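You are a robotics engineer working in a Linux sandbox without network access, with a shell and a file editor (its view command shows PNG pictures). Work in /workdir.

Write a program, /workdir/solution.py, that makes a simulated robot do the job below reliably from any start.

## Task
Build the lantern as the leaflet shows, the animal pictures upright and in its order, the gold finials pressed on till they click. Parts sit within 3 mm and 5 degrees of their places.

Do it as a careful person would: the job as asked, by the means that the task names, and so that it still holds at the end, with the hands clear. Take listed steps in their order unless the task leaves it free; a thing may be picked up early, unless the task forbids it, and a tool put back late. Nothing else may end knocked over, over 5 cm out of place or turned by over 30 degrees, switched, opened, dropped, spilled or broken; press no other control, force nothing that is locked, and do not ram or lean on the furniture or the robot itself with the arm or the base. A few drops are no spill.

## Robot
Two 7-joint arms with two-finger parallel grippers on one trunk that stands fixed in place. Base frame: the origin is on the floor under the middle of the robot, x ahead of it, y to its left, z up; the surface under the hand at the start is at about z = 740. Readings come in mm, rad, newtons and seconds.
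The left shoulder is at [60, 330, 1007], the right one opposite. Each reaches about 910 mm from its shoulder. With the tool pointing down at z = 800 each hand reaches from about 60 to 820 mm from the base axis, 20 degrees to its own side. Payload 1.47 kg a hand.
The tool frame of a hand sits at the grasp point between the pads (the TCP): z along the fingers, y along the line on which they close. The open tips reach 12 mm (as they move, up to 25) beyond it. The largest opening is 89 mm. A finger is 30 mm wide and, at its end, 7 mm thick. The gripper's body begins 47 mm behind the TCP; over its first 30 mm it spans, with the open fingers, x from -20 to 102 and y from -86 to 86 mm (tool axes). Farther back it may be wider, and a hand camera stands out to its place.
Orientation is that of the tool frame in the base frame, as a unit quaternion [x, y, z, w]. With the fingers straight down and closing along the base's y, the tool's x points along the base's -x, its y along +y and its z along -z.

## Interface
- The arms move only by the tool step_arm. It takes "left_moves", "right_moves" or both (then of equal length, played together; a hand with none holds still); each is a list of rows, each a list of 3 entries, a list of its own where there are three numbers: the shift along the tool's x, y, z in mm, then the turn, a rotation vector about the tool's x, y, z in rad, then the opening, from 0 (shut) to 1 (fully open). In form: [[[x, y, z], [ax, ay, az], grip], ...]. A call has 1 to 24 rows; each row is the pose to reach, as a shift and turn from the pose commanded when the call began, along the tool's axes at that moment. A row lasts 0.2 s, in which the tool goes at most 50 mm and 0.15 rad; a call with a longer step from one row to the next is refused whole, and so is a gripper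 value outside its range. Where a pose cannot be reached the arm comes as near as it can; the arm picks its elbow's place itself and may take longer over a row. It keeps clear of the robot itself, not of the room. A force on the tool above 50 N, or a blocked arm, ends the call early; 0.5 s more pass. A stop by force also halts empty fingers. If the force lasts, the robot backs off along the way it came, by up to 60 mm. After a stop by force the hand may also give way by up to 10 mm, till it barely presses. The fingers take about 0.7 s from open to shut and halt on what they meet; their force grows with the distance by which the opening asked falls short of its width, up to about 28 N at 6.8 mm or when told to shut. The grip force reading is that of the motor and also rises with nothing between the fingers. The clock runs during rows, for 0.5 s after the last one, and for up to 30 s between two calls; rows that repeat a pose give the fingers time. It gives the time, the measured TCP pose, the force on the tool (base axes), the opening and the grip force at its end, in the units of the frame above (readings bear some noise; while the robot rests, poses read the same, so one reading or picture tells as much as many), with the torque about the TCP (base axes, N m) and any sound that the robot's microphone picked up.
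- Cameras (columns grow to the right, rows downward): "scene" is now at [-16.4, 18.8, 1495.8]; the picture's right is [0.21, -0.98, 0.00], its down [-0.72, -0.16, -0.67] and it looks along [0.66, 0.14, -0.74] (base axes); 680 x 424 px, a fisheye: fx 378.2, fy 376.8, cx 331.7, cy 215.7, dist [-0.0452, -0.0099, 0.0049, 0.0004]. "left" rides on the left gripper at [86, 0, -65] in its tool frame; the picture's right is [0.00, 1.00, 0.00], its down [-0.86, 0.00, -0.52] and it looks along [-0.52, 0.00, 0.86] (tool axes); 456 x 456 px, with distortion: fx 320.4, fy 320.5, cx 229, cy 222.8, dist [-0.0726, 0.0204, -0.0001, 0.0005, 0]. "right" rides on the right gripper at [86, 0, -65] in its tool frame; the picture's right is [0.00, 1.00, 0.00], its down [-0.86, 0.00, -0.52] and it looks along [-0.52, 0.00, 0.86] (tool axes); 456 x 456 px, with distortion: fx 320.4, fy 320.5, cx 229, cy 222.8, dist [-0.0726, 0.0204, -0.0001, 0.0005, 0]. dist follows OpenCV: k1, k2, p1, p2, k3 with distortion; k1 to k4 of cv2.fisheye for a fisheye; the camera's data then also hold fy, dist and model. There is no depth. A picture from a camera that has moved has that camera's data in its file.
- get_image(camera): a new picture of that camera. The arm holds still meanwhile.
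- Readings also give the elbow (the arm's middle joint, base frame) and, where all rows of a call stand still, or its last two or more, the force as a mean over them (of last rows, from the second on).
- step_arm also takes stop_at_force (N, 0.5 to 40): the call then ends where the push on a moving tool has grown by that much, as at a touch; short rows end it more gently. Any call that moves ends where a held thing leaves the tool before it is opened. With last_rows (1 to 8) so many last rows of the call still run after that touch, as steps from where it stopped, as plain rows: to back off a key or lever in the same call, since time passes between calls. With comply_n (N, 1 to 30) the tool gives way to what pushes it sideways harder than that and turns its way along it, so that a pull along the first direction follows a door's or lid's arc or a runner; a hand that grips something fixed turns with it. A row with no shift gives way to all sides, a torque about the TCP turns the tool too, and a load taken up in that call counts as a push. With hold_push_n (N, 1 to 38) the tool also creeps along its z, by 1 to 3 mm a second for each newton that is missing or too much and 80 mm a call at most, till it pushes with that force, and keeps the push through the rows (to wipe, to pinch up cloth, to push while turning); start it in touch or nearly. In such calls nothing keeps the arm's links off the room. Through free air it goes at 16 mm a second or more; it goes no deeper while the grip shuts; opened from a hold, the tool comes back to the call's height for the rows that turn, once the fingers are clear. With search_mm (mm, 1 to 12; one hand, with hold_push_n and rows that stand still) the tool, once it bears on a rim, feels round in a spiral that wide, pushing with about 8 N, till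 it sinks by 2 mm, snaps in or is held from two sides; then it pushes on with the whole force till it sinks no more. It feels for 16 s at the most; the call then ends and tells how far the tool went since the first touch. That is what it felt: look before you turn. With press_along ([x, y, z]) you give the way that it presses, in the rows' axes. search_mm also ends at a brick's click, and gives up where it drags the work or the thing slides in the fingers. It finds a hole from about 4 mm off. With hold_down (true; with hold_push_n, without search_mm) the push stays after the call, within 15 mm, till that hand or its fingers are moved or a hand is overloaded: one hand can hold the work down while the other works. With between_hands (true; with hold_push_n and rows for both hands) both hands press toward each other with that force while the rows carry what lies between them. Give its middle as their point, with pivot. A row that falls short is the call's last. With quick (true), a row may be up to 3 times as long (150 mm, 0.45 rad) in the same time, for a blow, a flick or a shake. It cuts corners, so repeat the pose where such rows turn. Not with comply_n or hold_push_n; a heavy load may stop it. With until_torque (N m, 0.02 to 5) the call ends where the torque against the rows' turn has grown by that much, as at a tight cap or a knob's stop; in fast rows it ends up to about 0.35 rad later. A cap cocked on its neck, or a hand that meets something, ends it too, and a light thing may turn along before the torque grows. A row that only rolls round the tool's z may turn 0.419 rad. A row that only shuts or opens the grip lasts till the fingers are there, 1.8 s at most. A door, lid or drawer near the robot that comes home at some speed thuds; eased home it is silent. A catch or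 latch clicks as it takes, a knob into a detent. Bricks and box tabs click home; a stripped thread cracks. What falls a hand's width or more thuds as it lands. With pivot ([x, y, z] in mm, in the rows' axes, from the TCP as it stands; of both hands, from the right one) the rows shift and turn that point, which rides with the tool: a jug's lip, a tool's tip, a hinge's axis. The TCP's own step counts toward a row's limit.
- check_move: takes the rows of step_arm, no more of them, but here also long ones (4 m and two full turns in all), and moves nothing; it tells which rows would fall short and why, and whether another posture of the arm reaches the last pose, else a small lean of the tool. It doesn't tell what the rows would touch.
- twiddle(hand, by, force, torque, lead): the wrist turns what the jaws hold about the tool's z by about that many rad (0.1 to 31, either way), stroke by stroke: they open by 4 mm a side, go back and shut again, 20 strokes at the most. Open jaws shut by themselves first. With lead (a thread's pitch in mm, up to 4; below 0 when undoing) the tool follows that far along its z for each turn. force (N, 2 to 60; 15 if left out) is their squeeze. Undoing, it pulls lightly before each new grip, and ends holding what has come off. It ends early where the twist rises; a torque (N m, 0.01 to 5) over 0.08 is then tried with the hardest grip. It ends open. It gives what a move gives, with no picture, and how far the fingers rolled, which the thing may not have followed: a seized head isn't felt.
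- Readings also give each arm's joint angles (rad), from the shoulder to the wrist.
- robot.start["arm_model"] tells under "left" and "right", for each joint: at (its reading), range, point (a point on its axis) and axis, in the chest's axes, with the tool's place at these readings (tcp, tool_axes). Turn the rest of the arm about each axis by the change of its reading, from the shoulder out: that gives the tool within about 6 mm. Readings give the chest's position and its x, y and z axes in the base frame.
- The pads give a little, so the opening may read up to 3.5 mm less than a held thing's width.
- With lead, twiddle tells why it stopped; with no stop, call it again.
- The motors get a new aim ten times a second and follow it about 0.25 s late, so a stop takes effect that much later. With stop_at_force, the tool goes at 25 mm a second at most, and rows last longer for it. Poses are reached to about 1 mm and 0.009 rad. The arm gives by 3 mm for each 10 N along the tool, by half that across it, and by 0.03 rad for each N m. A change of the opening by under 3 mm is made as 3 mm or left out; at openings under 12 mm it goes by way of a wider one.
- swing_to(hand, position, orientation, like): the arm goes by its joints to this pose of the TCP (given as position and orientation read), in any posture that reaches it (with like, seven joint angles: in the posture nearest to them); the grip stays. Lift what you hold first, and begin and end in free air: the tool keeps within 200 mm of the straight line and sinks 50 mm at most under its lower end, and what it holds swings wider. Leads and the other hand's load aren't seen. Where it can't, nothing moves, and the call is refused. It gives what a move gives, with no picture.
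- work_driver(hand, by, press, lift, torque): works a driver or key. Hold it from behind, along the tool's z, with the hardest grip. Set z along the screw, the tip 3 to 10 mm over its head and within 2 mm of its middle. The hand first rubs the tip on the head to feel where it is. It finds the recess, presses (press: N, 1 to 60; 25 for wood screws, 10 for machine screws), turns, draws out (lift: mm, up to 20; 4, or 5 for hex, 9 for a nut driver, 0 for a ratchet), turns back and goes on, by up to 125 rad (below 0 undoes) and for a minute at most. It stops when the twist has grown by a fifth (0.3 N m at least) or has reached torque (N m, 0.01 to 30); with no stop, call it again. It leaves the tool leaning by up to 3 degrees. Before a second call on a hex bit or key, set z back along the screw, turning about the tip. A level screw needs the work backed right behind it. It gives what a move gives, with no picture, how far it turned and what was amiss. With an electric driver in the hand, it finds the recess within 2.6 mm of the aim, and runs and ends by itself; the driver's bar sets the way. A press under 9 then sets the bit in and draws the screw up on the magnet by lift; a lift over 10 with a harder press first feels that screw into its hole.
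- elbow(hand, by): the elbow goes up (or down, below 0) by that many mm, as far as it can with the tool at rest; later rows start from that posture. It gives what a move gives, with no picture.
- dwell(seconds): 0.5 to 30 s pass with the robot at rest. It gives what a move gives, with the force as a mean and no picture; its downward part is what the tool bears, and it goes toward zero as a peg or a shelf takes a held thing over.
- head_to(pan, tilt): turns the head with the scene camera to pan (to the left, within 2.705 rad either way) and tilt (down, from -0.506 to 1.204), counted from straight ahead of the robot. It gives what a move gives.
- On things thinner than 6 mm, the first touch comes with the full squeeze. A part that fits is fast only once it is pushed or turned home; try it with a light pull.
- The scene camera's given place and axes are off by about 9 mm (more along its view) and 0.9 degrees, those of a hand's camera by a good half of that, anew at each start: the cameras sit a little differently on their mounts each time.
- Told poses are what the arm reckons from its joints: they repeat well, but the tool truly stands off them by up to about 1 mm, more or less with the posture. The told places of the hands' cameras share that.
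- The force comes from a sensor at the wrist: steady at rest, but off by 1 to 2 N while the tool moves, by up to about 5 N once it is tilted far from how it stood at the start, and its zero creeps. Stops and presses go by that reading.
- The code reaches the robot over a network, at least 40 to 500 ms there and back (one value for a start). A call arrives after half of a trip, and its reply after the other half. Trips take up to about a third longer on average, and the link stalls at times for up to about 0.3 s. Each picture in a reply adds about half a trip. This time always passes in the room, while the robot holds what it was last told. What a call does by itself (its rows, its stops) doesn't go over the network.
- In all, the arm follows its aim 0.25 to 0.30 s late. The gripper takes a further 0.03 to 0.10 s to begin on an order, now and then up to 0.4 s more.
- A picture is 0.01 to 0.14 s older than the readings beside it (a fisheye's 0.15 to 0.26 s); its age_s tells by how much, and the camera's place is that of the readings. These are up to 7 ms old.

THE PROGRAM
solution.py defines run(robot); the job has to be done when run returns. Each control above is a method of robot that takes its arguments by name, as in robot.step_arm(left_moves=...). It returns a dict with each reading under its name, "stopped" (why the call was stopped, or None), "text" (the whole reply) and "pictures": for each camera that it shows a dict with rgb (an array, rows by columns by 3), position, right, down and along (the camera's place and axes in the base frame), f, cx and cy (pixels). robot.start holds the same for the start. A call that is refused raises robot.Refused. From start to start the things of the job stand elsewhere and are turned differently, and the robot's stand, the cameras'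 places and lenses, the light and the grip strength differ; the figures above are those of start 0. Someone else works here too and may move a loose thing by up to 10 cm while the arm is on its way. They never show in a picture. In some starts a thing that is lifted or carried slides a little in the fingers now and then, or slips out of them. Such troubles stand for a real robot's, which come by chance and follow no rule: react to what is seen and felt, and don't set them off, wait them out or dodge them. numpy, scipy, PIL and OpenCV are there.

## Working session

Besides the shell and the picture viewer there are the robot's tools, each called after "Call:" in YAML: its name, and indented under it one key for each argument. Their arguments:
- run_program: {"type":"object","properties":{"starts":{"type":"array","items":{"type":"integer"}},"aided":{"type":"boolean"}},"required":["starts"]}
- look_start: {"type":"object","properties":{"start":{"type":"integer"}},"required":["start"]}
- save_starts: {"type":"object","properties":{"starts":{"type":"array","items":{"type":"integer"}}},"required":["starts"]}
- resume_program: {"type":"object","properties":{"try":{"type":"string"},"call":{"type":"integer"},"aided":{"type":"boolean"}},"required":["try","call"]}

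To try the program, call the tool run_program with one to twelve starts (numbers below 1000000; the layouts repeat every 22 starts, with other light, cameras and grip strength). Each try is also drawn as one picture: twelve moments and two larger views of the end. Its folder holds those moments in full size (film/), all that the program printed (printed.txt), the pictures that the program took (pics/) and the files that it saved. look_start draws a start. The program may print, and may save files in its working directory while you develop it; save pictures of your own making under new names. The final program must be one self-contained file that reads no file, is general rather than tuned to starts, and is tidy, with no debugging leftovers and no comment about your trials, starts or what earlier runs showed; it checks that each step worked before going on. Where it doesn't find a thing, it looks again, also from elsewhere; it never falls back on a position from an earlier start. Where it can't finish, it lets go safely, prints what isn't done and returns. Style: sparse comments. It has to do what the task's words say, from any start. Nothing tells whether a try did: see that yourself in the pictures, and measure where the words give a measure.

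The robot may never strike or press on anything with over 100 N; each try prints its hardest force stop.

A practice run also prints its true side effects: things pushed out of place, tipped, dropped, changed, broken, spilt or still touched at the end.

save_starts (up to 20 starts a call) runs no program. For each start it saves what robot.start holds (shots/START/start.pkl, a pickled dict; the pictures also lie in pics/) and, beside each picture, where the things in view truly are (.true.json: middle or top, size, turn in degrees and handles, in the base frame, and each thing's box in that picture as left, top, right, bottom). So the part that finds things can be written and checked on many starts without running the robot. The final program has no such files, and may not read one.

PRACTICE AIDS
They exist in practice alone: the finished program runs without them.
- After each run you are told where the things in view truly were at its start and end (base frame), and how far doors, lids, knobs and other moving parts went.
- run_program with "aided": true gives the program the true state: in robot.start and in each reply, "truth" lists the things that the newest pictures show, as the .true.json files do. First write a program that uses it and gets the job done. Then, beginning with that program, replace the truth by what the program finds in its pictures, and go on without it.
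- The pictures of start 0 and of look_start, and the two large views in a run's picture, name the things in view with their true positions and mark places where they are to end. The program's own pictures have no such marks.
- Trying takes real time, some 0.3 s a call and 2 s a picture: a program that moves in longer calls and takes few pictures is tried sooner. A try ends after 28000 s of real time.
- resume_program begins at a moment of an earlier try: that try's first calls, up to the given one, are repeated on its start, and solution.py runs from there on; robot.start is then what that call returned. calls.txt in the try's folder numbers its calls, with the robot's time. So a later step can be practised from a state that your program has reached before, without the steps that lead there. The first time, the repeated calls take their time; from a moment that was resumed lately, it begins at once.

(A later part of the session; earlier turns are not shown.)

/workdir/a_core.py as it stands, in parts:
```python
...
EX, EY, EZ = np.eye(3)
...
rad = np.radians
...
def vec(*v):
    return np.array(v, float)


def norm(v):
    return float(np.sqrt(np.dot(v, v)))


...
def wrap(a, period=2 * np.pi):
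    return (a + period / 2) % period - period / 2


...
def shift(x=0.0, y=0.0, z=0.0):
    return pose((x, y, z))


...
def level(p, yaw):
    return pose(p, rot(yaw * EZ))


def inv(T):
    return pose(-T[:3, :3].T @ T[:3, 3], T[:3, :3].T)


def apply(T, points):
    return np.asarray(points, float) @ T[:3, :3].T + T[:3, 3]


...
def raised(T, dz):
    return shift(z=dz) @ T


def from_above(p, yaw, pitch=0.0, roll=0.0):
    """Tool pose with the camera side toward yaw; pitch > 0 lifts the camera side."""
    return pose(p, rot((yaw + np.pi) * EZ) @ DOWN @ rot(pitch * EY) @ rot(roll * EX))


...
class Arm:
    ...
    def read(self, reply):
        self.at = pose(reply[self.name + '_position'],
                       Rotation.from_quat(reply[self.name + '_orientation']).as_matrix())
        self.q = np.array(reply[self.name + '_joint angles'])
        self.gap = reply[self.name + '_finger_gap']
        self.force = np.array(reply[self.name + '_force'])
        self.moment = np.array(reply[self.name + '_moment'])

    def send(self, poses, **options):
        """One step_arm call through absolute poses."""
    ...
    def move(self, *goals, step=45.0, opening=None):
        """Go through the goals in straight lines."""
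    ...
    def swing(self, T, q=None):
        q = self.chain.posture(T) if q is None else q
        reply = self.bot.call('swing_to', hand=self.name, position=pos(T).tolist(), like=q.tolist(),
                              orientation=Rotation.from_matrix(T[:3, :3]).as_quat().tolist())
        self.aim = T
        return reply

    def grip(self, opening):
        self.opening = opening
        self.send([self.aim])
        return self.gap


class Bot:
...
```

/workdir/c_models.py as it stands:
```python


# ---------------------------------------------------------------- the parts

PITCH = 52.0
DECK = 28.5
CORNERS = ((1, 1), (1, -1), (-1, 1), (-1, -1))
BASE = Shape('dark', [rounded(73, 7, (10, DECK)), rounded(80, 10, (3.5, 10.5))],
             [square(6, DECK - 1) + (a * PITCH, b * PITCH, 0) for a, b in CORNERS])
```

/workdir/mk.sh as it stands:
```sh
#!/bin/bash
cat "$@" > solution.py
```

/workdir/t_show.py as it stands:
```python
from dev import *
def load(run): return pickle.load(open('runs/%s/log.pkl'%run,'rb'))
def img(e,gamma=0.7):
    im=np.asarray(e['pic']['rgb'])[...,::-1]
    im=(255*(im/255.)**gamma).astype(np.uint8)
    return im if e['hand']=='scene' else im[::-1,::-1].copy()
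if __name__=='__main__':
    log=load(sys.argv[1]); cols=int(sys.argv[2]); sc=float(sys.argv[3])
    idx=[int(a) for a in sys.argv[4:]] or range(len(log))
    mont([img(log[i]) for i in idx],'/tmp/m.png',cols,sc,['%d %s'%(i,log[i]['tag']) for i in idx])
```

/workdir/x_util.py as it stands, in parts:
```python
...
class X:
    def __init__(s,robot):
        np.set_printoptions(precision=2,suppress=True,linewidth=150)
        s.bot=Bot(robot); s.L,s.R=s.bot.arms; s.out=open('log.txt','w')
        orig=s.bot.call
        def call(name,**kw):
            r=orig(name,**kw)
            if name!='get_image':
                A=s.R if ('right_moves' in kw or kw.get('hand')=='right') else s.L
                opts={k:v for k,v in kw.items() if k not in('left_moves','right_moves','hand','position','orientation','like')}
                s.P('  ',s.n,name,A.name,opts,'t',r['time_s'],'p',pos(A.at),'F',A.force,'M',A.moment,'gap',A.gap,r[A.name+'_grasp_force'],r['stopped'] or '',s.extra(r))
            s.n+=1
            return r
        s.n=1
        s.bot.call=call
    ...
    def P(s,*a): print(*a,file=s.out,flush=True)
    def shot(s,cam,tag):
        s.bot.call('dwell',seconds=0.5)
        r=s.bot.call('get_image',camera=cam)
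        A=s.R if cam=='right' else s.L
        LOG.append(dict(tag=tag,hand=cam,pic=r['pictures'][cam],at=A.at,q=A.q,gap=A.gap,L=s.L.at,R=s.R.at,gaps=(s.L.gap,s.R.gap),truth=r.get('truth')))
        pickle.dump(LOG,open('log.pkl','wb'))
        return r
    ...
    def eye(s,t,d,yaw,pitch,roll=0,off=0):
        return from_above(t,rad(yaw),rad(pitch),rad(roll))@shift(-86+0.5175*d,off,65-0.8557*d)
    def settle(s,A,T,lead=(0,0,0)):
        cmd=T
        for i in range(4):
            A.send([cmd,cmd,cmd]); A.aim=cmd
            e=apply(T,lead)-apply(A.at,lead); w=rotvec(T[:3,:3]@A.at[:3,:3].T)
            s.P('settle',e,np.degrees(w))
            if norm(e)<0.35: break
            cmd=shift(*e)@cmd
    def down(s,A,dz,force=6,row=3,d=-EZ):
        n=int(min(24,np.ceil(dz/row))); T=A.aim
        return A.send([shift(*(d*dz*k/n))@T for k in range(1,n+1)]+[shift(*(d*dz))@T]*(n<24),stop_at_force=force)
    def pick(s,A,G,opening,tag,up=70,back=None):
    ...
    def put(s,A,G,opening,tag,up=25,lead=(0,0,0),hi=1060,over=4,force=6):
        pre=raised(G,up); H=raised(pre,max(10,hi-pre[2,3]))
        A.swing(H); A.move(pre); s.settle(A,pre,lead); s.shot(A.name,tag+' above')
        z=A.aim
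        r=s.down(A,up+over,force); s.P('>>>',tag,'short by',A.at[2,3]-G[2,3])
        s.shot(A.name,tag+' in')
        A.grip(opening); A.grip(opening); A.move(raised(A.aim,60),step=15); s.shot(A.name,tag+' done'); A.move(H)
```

View /tmp/m.png

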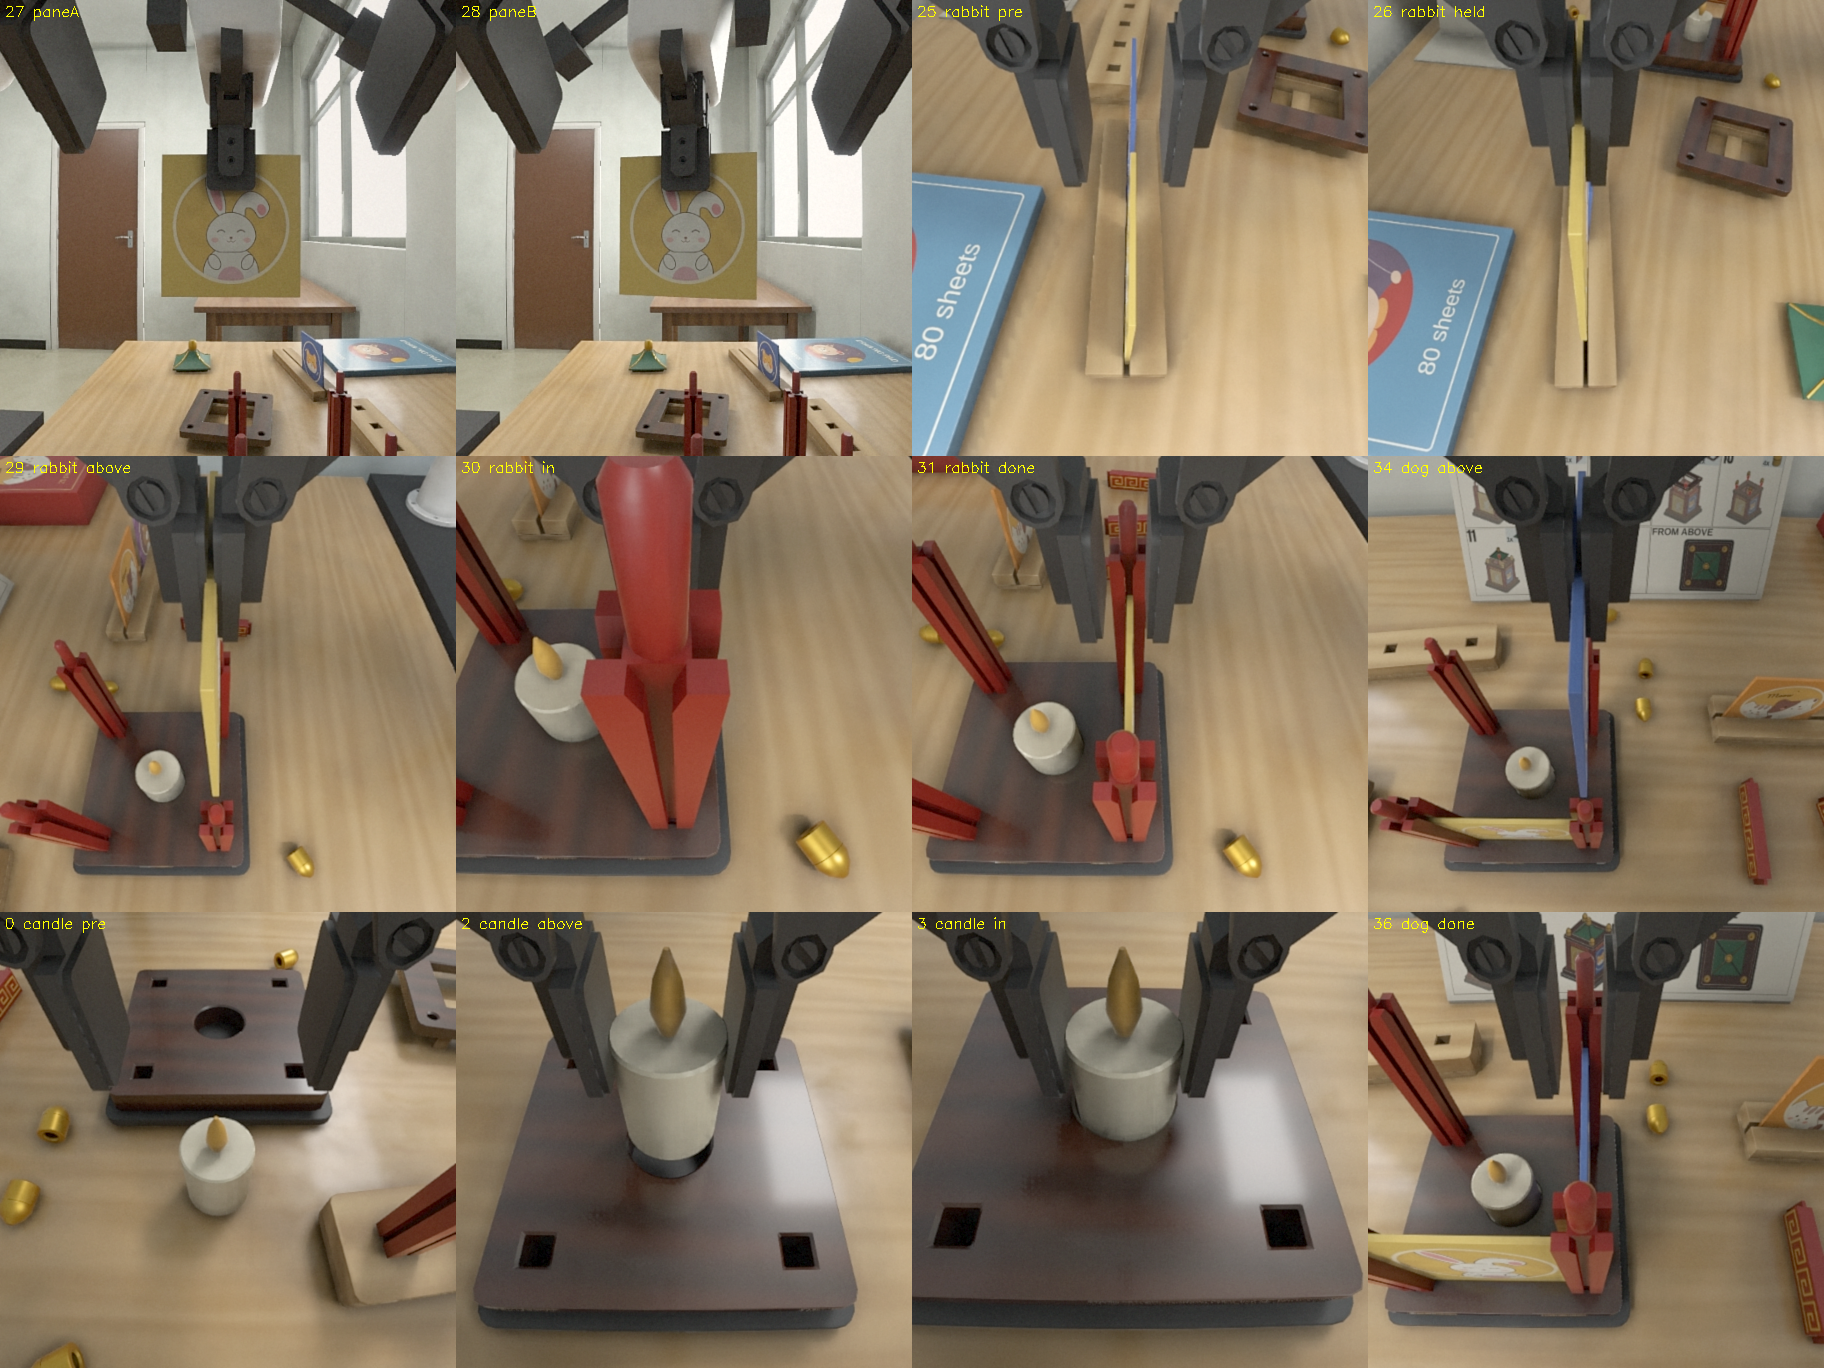

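```bash
cd /workdir
python3 - <<'E'
s=open('/workdir/x_util.py').read()
s=s.replace("        s.bot=Bot(robot);","""        if 'arm_model' not in robot.start:
            st=pickle.load(open('/workdir/shots/0/start.pkl','rb')); robot.start['arm_model']=st['arm_model']
        s.bot=Bot(robot);""")
s=s.replace("for i in range(4):","for i in range(2):").replace("norm(e)<0.35","norm(e)<0.8")
open('/workdir/x_util.py','w').write(s)
E
cat > e4.py <<'E'
def tips(p,yaw,pitch): return from_above(p,yaw,pitch)@shift(z=-25)
def run(robot):
    x=X(robot); L,R,P=x.L,x.R,x.P
    B=vec(540.2,200,740)
    gR=tips((27,0,-18),0,rad(-30)); gL=tips((-18,0,-17),np.pi,rad(-15))
    for (px,py),side,name,yaw in (((605,-45),0,'cat',-90),((599,-165),90,'bear',0)):
        L.swing(from_above((420,330,1060),rad(90)))
        x.pick(R,level((px,py,842),rad(-93))@gR,24,name,back=70)
        H=level((450,0,980),rad(-90))
        R.swing(H@gR); L.grip(30)
        L.swing(H@shift(-60,0,90)@gL); x.shot('left','hand far')
        L.move(H@gL@shift(z=-60)); x.shot('left','hand near')
        r=x.down(L,60,6,10,(H@gL)[:3,2]); x.shot('left','hand at')
        L.grip(0); x.shot('right','both'); R.grip(30); R.grip(30); R.move(R.aim@shift(z=-80)); x.shot('left','passed')
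        R.swing(from_above((400,-330,1060),rad(0)))
        n=vec(np.cos(rad(side)),np.sin(rad(side)),0)
        G=level(B+52*n+(0,0,28+96),rad(yaw))@gL
        x.put(L,G,14,name,up=150,lead=apply(inv(gL),(0,0,-96)),hi=1030,over=0)
    for (px,py,yw),side in zip(((493,-8,175),(475,-93,3),(477,-202,171),(617,-308,125)),(180,270,0,90)):
        if py<-100:
            x.pick(R,from_above((px,py,771),rad(yw-180)),30,'railR')
            x.put(R,from_above((350,0,771),rad(0)),30,'railR',up=15,hi=950)
            R.swing(from_above((400,-330,1060),rad(0)))
            px,py,yw=350,0,0
        x.pick(L,from_above((px,py,771),rad(wrap(yw,180))),30,'rail')
        n=vec(np.cos(rad(side)),np.sin(rad(side)),0)
        G=from_above(B+52*n+(0,0,28+96+31),rad(90 if side%180==0 else 0))
        x.put(L,G,22,'rail',up=52,lead=(0,0,31),hi=1000)
    gF=from_above((-50.5,0,26),rad(90))
    x.pick(L,level((483,436,756),rad(-99+90))@gF,55,'frame')
    x.put(L,level(B+(0,0,148),0)@gF,45,'frame',up=30,lead=(0,0,26),hi=1000)
    x.pick(L,from_above((413,271,767),rad(-57)),36,'finial')
    x.put(L,from_above((350,100,767),rad(-38)),36,'finial',up=15,hi=900,over=1)
    x.shot('left','lying')
    x.bot.call('dwell',seconds=5)
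    r=x.shot('left','lying'); P(r.get('truth'))
E
./mk.sh a_core.py b_vision.py c_models.py x_util.py e4.py
```

```text
(no output)
```

Call:
resume_program:
  try: "011_start0"
  call: 222
  aided: true

```text
start 0: the program crashed; ended at 763 s after 293 calls; force stops 0; side effects: ln frame is still touched; picture: runs/012_start0/film.png
truly, at the start (base frame, mm): electric candle middle [666.0, 199.0, 778.0], turned 113.0 degrees; grooved post middle [693.0, 441.0, 828.0], turned -85.0 degrees; grooved post middle [698.0, 391.0, 828.0], turned -85.0 degrees; grooved post middle [702.0, 341.0, 828.0], turned -85.0 degrees; grooved post middle [707.0, 292.0, 828.0], turned -85.0 degrees; rabbit pane middle [625.0, 685.0, 794.0], turned -79.0 degrees; fret rail middle [475.0, -93.0, 751.0], turned 3.0 degrees; dog pane middle [648.0, 567.0, 794.0], turned -79.0 degrees; fret rail middle [477.0, -202.0, 751.0], turned 171.0 degrees; cat pane middle [605.0, -45.0, 794.0], turned -93.0 degrees; fret rail middle [617.0, -308.0, 751.0], turned 125.0 degrees; bear pane middle [599.0, -165.0, 794.0], turned -93.0 degrees; fret rail middle [493.0, -8.0, 751.0], turned 175.0 degrees; top frame middle [483.0, 436.0, 761.0], turned -99.0 degrees; lantern roof middle [396.0, 673.0, 770.0], turned 4.0 degrees; gold finial middle [413.0, 271.0, 749.0], turned -57.0 degrees
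truly, at the end (base frame, mm): grooved post middle [488.0, 252.0, 830.0], turned -90.0 degrees; grooved post middle [487.0, 148.0, 830.0], turned -90.0 degrees; grooved post middle [592.0, 252.0, 830.0], turned -90.0 degrees; grooved post middle [592.0, 147.0, 830.0], turned -90.0 degrees; rabbit pane middle [487.0, 200.0, 816.0], turned -90.0 degrees; dog pane middle [541.0, 148.0, 816.0], turned 0.0 degrees; fret rail middle [592.0, 200.0, 887.0], turned -90.0 degrees; cat pane middle [592.0, 200.0, 816.0], turned -90.0 degrees; fret rail middle [487.0, 200.0, 875.0], turned -90.0 degrees; top frame middle [538.0, 199.0, 904.0], turned -91.0 degrees; lantern roof middle [396.0, 673.0, 770.0], turned 4.0 degrees; gold finial middle [413.0, 271.0, 749.0], turned -57.0 degrees; lantern plinth middle [540.0, 200.0, 754.0], turned -90.0 degrees; frame rest middle [483.0, 436.0, 748.0], turned -99.0 degrees; post holder middle [700.0, 366.0, 753.0], turned -85.0 degrees; pane stand middle [602.0, -105.0, 750.0], turned -93.0 degrees
Traceback (most recent call last):
  File "solution.py", line 674, in run
    x.pick(L,from_above((413,271,767),rad(-57)),36,'finial')
    ~~~~~~^^^^^^^^^^^^^^^^^^^^^^^^^^^^^^^^^^^^^^^^^^^^^^^^^^
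  File "solution.py", line 633, in pick
    A.aim=pre; d=pos(G)-pos(pre); s.down(A,norm(d),6,10,unit(d)); s.settle(A,G)
                                                                  ~~~~~~~~^^^^^
  File "solution.py", line 619, in settle
    A.send([cmd,cmd,cmd]); A.aim=cmd
    ~~~~~~^^^^^^^^^^^^^^^
  File "solution.py", line 204, in send
    reply = self.bot.call('step_arm', **{self.name + '_moves': rows}, **options)
  File "solution.py", line 592, in call
    r=orig(name,**kw)
  File "solution.py", line 265, in call
    reply = getattr(self.robot, name)(**arguments)
Refused: row 1 steps farther than a row can; nothing moved
```

```bash
cd /workdir && grep -E ">>>|stop|short|clear" runs/012_start0/log.txt | sed -e 's/stopped in row \([0-9]*\) (\(left\|right\) hand): the force on the tool changed by as.*/STOP \1/' -e 's/\(left\|right\) joints allow[^]]*\]//g' | cut -c1-330; python3 - <<'E'
from t_show import *
log=load('012_start0'); print([(i,e['tag']) for i,e in enumerate(log)])
E
```

```text
   7 step_arm right {'stop_at_force': 6} t 352.6 p [603.4 -84.3 845.8] F [ 0.  -0.4  0.4] M [0.02 0.01 0.  ] gap 23.9 0.2  
   22 step_arm left {'stop_at_force': 6} t 371.8 p [449.9  23.8 986.5] F [ 1.1 -0.2  0. ] M [ 0.02  0.16 -0.04] gap 30.1 0.0  
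   40 step_arm left {'stop_at_force': 6} t 398.7 p [591.9 224.5 870.7] F [ 1.3 -0.4 -0.1] M [ 0.06  0.19 -0.05] gap 2.9 24.9  
>>> cat short by -0.44814565722663247
   55 step_arm right {'stop_at_force': 6} t 418.7 p [ 596.8 -204.9  845.7] F [-0.6 -0.3  0.4] M [ 0.02 -0.06 -0.03] gap 23.9 0.0  
   70 step_arm left {'stop_at_force': 6} t 439.4 p [449.8  25.5 987.3] F [1.1 0.  0.6] M [ 0.02  0.17 -0.05] gap 30.1 0.1  
   87 step_arm left {'stop_at_force': 6} t 468.4 p [516.6 251.7 872. ] F [ 0.2 -0.1  2.3] M [0.04 0.11 0.04] gap 2.9 24.5  
>>> bear short by 0.8518543427733221
   101 step_arm left {'stop_at_force': 6} t 489.6 p [493.1  -7.5 771.8] F [0.6 0.2 0.2] M [-0.03  0.1   0.  ] gap 30.1 0.0  
   115 step_arm left {'stop_at_force': 6} t 511.3 p [489.8 200.  894.7] F [0.5 0.2 0.6] M [-0.03  0.09  0.01] gap 12.1 27.3 STOP 20
>>> rail short by -0.2999999999999545
   129 step_arm left {'stop_at_force': 6} t 531.8 p [475.6 -93.  771.8] F [0.4 0.4 0.2] M [-0.07  0.07  0.01] gap 30.1 0.1  
   143 step_arm left {'stop_at_force': 6} t 553.6 p [540.5 147.4 895.1] F [0.7 0.4 0.9] M [-0.06  0.11  0.  ] gap 12.1 27.7 STOP 20
>>> rail short by 0.10000000000002274
   157 step_arm right {'stop_at_force': 6} t 572.5 p [ 477.1 -201.9  771.7] F [-0.5 -0.4  0.1] M [ 0.05 -0.07  0.01] gap 30.1 0.1  
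   169 step_arm right {'stop_at_force': 6} t 588.9 p [350.3   0.5 771.7] F [-0.3 -0.8  0. ] M [ 0.08 -0.05  0.01] gap 12.1 28.2 STOP 7
>>> railR short by 0.7000000000000455
   184 step_arm left {'stop_at_force': 6} t 611.2 p [350.   -0.2 771.3] F [0.4 0.6 0.6] M [-0.09  0.06  0.01] gap 30.1 0.0  
   196 step_arm left {'stop_at_force': 6} t 629.7 p [592.1 200.2 917.7] F [0.7 0.4 0.1] M [-0.08  0.11  0.01] gap 12.1 28.1 STOP 13
>>> rail short by 22.700000000000045
   210 step_arm right {'stop_at_force': 6} t 648.4 p [ 616.6 -308.5  770.5] F [-0.4 -0.8 -0.4] M [ 0.12 -0.05  0.01] gap 30.1 0.1  
   222 step_arm right {'stop_at_force': 6} t 664.3 p [350.4   0.3 770.9] F [-0.4 -0.2 -0.2] M [ 0.03 -0.1   0.03] gap 12.1 28.5 STOP 8
>>> railR short by -0.10000000000002274
   237 step_arm left {'stop_at_force': 6} t 685.5 p [349.8   0.2 771.1] F [0.8 0.3 0.1] M [-0.05  0.13  0.  ] gap 30.1 0.1  
   250 step_arm left {'stop_at_force': 6} t 706.4 p [540.9 251.2 895.5] F [0.2 0.8 0.5] M [-0.13  0.04  0.01] gap 12.1 27.8 STOP 20
>>> rail short by 0.5
   264 step_arm left {'stop_at_force': 6} t 724.5 p [432.9 444.2 782.7] F [0.3 0.4 0.2] M [-0.08  0.06  0.  ] gap 54.7 0.0  
   278 step_arm left {'stop_at_force': 6} t 745.0 p [490.4 199.5 925.4] F [ 0.4  0.8 -1.1] M [-0.14  0.13  0.  ] gap 30.4 28.0 STOP 10
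>>> frame short by 11.399999999999977
   292 step_arm left {'stop_at_force': 6} t 762.6 p [413.9 270.6 831. ] F [0.3 0.7 0.9] M [-0.19  0.01 -0.02] gap 35.6 0.1 STOP 2
[(0, 'cat pre'), (1, 'cat held'), (2, 'hand far'), (3, 'hand near'), (4, 'hand at'), (5, 'both'), (6, 'passed'), (7, 'cat above'), (8, 'cat in'), (9, 'cat done'), (10, 'bear pre'), (11, 'bear held'), (12, 'hand far'), (13, 'hand near'), (14, 'hand at'), (15, 'both'), (16, 'passed'), (17, 'bear above'), (18, 'bear in'), (19, 'bear done'), (20, 'rail pre'), (21, 'rail held'), (22, 'rail above'), (23, 'rail in'), (24, 'rail done'), (25, 'rail pre'), (26, 'rail held'), (27, 'rail above'), (28, 'rail in'), (29, 'rail done'), (30, 'railR pre'), (31, 'railR held'), (32, 'railR above'), (33, 'railR in'), (34, 'railR done'), (35, 'rail pre'), (36, 'rail held'), (37, 'rail above'), (38, 'rail in'), (39, 'rail done'), (40, 'railR pre'), (41, 'railR held'), (42, 'railR above'), (43, 'railR in'), (44, 'railR done'), (45, 'rail pre'), (46, 'rail held'), (47, 'rail above'), (48, 'rail in'), (49, 'rail done'), (50, 'frame pre'), (51, 'frame held'), (52, 'frame above'), (53, 'frame in'), (54, 'frame done'), (55, 'finial pre')]
```

```bash
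cd /workdir && python3 t_show.py 012_start0 4 1.0 2 3 5 6 35 36 37 38 39 22 52 54
```

```text
(no output)
```

View /tmp/m.png

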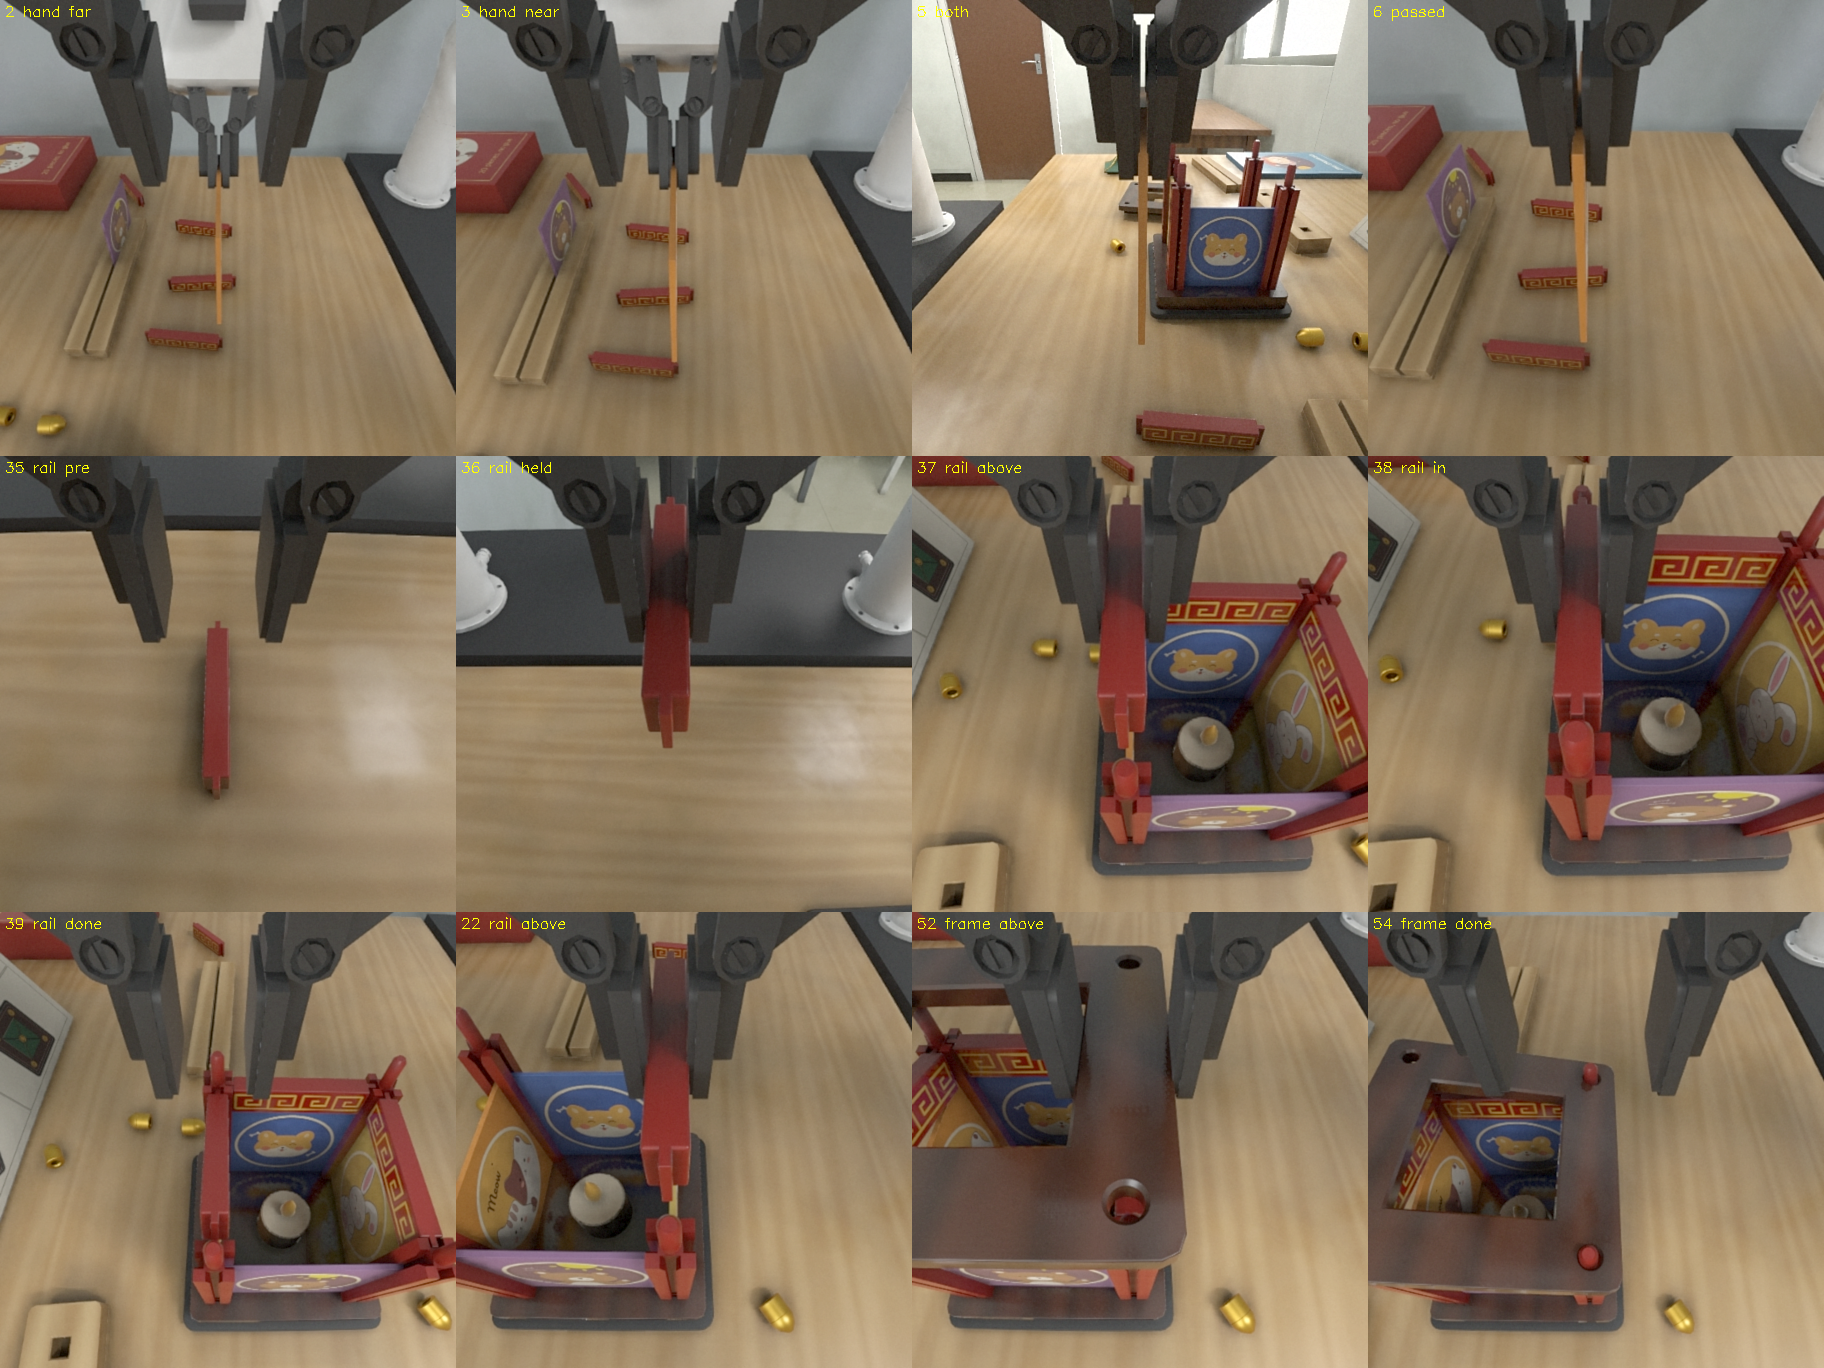

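```bash
cd /workdir && sed -n '/^   19[3-8] /p' runs/012_start0/log.txt | cut -c1-420; head -3 runs/012_start0/calls.txt; tail -2 runs/012_start0/calls.txt; grep -n "^41[5-9] " runs/012_start0/calls.txt; sed -n '/^   2[2-9] /p' runs/012_start0/log.txt | cut -c1-150
```

```text
   193 step_arm left {} t 624.9 p [592.6 199.9 947. ] F [0.7 0.4 0.1] M [-0.06  0.12  0.  ] gap 12.1 27.8  left joints allow a turn about the tool's z of: [5.061, -1.222]
   194 dwell left {'seconds': 0.5} t 626.0 p [592.6 199.9 947. ] F [0.8 0.3 0.4] M [-0.07  0.13  0.  ] gap 12.1 28.2  
   196 step_arm left {'stop_at_force': 6} t 629.7 p [592.1 200.2 917.7] F [0.7 0.4 0.1] M [-0.08  0.11  0.01] gap 12.1 28.1 stopped in row 13 (left hand): the force on the tool changed by as much as was asked; the commanded pose now lies on the row's line, as far along as the tool got left joints allow a turn about the tool's z of: [5.061, -1.222] | stopped in row 13 (left hand): the force on the tool changed by as m
   197 dwell left {'seconds': 0.5} t 630.9 p [592.1 200.  918.2] F [0.9 0.5 0.1] M [-0.09  0.13  0.01] gap 12.1 27.8  
1 2.0 s swing_to
2 3.4 s step_arm
3 7.4 s swing_to
513 761.0 s get_image
514 762.6 s step_arm
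415:415 624.9 s step_arm
416:416 626.0 s dwell
417:417 626.2 s get_image
418:418 629.7 s step_arm
419:419 630.9 s dwell
   22 step_arm left {'stop_at_force': 6} t 371.8 p [449.9  23.8 986.5] F [ 1.1 -0.2  0. ] M [ 0.02  0.16 -0.04] gap 30.1 0.0  left joints allow a turn
   23 dwell left {'seconds': 0.5} t 373.0 p [450.1  23.9 986.8] F [ 1.1 -0.1  0.2] M [ 0.01  0.17 -0.04] gap 30.1 0.1  
   25 step_arm left {} t 374.7 p [450.1  24.  986.7] F [ 1.2 -0.3  0.2] M [ 0.05  0.17 -0.01] gap 2.9 25.0  left joints allow a turn about the tool's 
   26 dwell left {'seconds': 0.5} t 375.9 p [450.1  24.  986.7] F [ 1.2 -0.1  0.2] M [ 0.02  0.17 -0.01] gap 2.9 25.0  
   28 step_arm right {} t 377.3 p [449.7 -39.3 983.9] F [-0.1 -0.3  0.2] M [ 0.02 -0.01  0.  ] gap 30.1 0.0  right joints allow a turn about the tool'
   29 step_arm right {} t 378.3 p [449.6 -39.4 983.8] F [-0.2 -0.2  0.1] M [ 0.02 -0.01  0.  ] gap 30.1 0.1  right joints allow a turn about the tool'
```

```bash
cd /workdir && cat > e5.py <<'E'
def tips(p,yaw,pitch): return from_above(p,yaw,pitch)@shift(z=-25)
def run(robot):
    x=X(robot); L,R,P=x.L,x.R,x.P
    L.opening=0; R.opening=89
    B=vec(540.2,200,740)
    T=L.aim
    L.send([raised(T,-2.5)]*3); x.bot.call('dwell',seconds=0.5); L.aim=raised(T,-2.5)
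    L.send([raised(T,3)]*2); L.aim=raised(T,3)
    L.send([shift(y=1.2)@raised(T,3)]*3); L.aim=shift(y=1.2)@raised(T,3)
    x.down(L,30); P('>>>',L.at[2,3]-895)
    L.grip(22); L.grip(22); L.move(raised(L.aim,100))
    x.pick(R,from_above((617,-308,771),rad(125-180)),30,'railR')
    x.put(R,from_above((350,0,771),rad(0)),30,'railR',up=15,hi=950)
    R.swing(from_above((400,-330,1060),rad(0)))
    x.pick(L,from_above((350,0,771),0),30,'rail')
    G=from_above(B+52*EY+(0,0,28+96+31),0)
    x.put(L,G,22,'rail',up=52,lead=(0,0,31),hi=1000)
    gF=from_above((-50.5,0,26),rad(90))
    x.pick(L,level((483,436,756),rad(-99+90))@gF,55,'frame')
    x.put(L,level(B+(0,0,148),0)@gF,45,'frame',up=30,lead=(0,0,26),hi=1000)
    x.pick(L,from_above((413,271,767),rad(123)),36,'finial')
    x.put(L,from_above((350,100,767),rad(142-10)),36,'finial',up=15,hi=900,over=1)
    L.grip(89)
    L.swing(x.eye((350,100,749),130,-48,31))
    x.shot('left','lying')
    x.bot.call('dwell',seconds=5)
    r=x.shot('left','lying'); P(r.get('truth'))
    L.swing(x.eye((350,100,749),130,42,0)); x.shot('left','lying side')
    L.swing(x.eye((350,100,749),130,132,-20)); x.shot('left','lying end')
    L.move(raised(L.aim,150))
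    L.swing(x.eye((540,200,900),180,0,31)); x.shot('left','top')
    L.swing(x.eye((540,200,900),180,90,-20)); x.shot('left','top')
    L.swing(x.eye((396,673,770),170,0,31)); x.shot('left','roof')
    L.swing(x.eye((396,673,770),170,-90,-25)); x.shot('left','roof')
E
./mk.sh a_core.py b_vision.py c_models.py x_util.py e5.py
```

```text
(no output)
```

Call:
resume_program:
  try: "012_start0"
  call: 419
  aided: true

```text
start 0: the program ran to its end; ended at 826 s after 139 calls; force stops 0; side effects: none; picture: runs/013_start0/film.png
truly, at the start (base frame, mm): electric candle middle [666.0, 199.0, 778.0], turned 113.0 degrees; grooved post middle [693.0, 441.0, 828.0], turned -85.0 degrees; grooved post middle [698.0, 391.0, 828.0], turned -85.0 degrees; grooved post middle [702.0, 341.0, 828.0], turned -85.0 degrees; grooved post middle [707.0, 292.0, 828.0], turned -85.0 degrees; rabbit pane middle [625.0, 685.0, 794.0], turned -79.0 degrees; fret rail middle [475.0, -93.0, 751.0], turned 3.0 degrees; dog pane middle [648.0, 567.0, 794.0], turned -79.0 degrees; fret rail middle [477.0, -202.0, 751.0], turned 171.0 degrees; cat pane middle [605.0, -45.0, 794.0], turned -93.0 degrees; fret rail middle [617.0, -308.0, 751.0], turned 125.0 degrees; bear pane middle [599.0, -165.0, 794.0], turned -93.0 degrees; fret rail middle [493.0, -8.0, 751.0], turned 175.0 degrees; top frame middle [483.0, 436.0, 761.0], turned -99.0 degrees; lantern roof middle [396.0, 673.0, 770.0], turned 4.0 degrees; gold finial middle [413.0, 271.0, 749.0], turned -57.0 degrees
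truly, at the end (base frame, mm): grooved post middle [488.0, 252.0, 830.0], turned -90.0 degrees; grooved post middle [488.0, 148.0, 830.0], turned -90.0 degrees; grooved post middle [592.0, 252.0, 830.0], turned -90.0 degrees; grooved post middle [592.0, 148.0, 830.0], turned -90.0 degrees; rabbit pane middle [488.0, 200.0, 816.0], turned -90.0 degrees; fret rail middle [592.0, 199.0, 875.0], turned -90.0 degrees; cat pane middle [592.0, 200.0, 816.0], turned -90.0 degrees; fret rail middle [489.0, 200.0, 875.0], turned -90.0 degrees; top frame middle [541.0, 200.0, 892.0], turned -90.0 degrees; lantern roof middle [396.0, 673.0, 770.0], turned 4.0 degrees; gold finial middle [351.0, 101.0, 749.0], turned 42.0 degrees; frame rest middle [483.0, 436.0, 748.0], turned -99.0 degrees; pane stand middle [637.0, 626.0, 750.0], turned -79.0 degrees; post holder middle [700.0, 366.0, 753.0], turned -85.0 degrees; pane stand middle [602.0, -105.0, 750.0], turned -93.0 degrees
```

```bash
cd /workdir && cat > lg.sh <<'E'
#!/bin/bash
sed -e 's/stopped in row \([0-9]*\) (\(left\|right\) hand): the force on the tool changed by as.*/STOP \1/' -e 's/\(left\|right\) joints allow[^]]*\]//g' runs/$1/log.txt | cut -c1-${2:-200}
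E
chmod +x lg.sh; ./lg.sh 013_start0 | head -7; ./lg.sh 013_start0 | grep ">>>"; python3 - <<'E'
from t_show import *
log=load('013_start0'); print([(i,e['tag']) for i,e in enumerate(log)])
E
python3 t_show.py 013_start0 4 1.0 10 12 14 15 16 19 20 21 22 23 24 25 26 27
```

```text
   1 step_arm left {} t 632.3 p [592.4 199.8 918.1] F [0.  0.1 2.8] M [0.09 0.08 0.02] gap 12.1 28.4  
   2 dwell left {'seconds': 0.5} t 633.5 p [592.4 199.8 918.1] F [0.3 0.3 3. ] M [0.06 0.13 0.02] gap 12.1 27.7  
   3 step_arm left {} t 634.6 p [592.3 199.8 920.8] F [0.4 0.4 0.1] M [-0.09  0.07  0.  ] gap 12.1 27.6  
   4 step_arm left {} t 636.0 p [592.1 200.5 921. ] F [ 0.5  0.8 -0.1] M [-0.13  0.09  0.  ] gap 12.1 27.8  
   5 step_arm left {'stop_at_force': 6} t 637.5 p [592.2 200.4 917.7] F [0.4 0.4 0.2] M [-0.08  0.08  0.01] gap 12.1 27.9 STOP 4
>>> 22.700000000000045
   6 step_arm left {} t 638.6 p [592.1 200.6 917.5] F [0.6 0.3 0.1] M [-0.07  0.09  0.01] gap 22.0 0.0  
>>> 22.700000000000045
>>> railR short by -0.10000000000002274
>>> rail short by 0.2999999999999545
>>> frame short by -0.7999999999999545
>>> finial short by 0.0
[(0, 'railR pre'), (1, 'railR held'), (2, 'railR above'), (3, 'railR in'), (4, 'railR done'), (5, 'rail pre'), (6, 'rail held'), (7, 'rail above'), (8, 'rail in'), (9, 'rail done'), (10, 'frame pre'), (11, 'frame held'), (12, 'frame above'), (13, 'frame in'), (14, 'frame done'), (15, 'finial pre'), (16, 'finial held'), (17, 'finial above'), (18, 'finial in'), (19, 'finial done'), (20, 'lying'), (21, 'lying'), (22, 'lying side'), (23, 'lying end'), (24, 'top'), (25, 'top'), (26, 'roof'), (27, 'roof')]
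```

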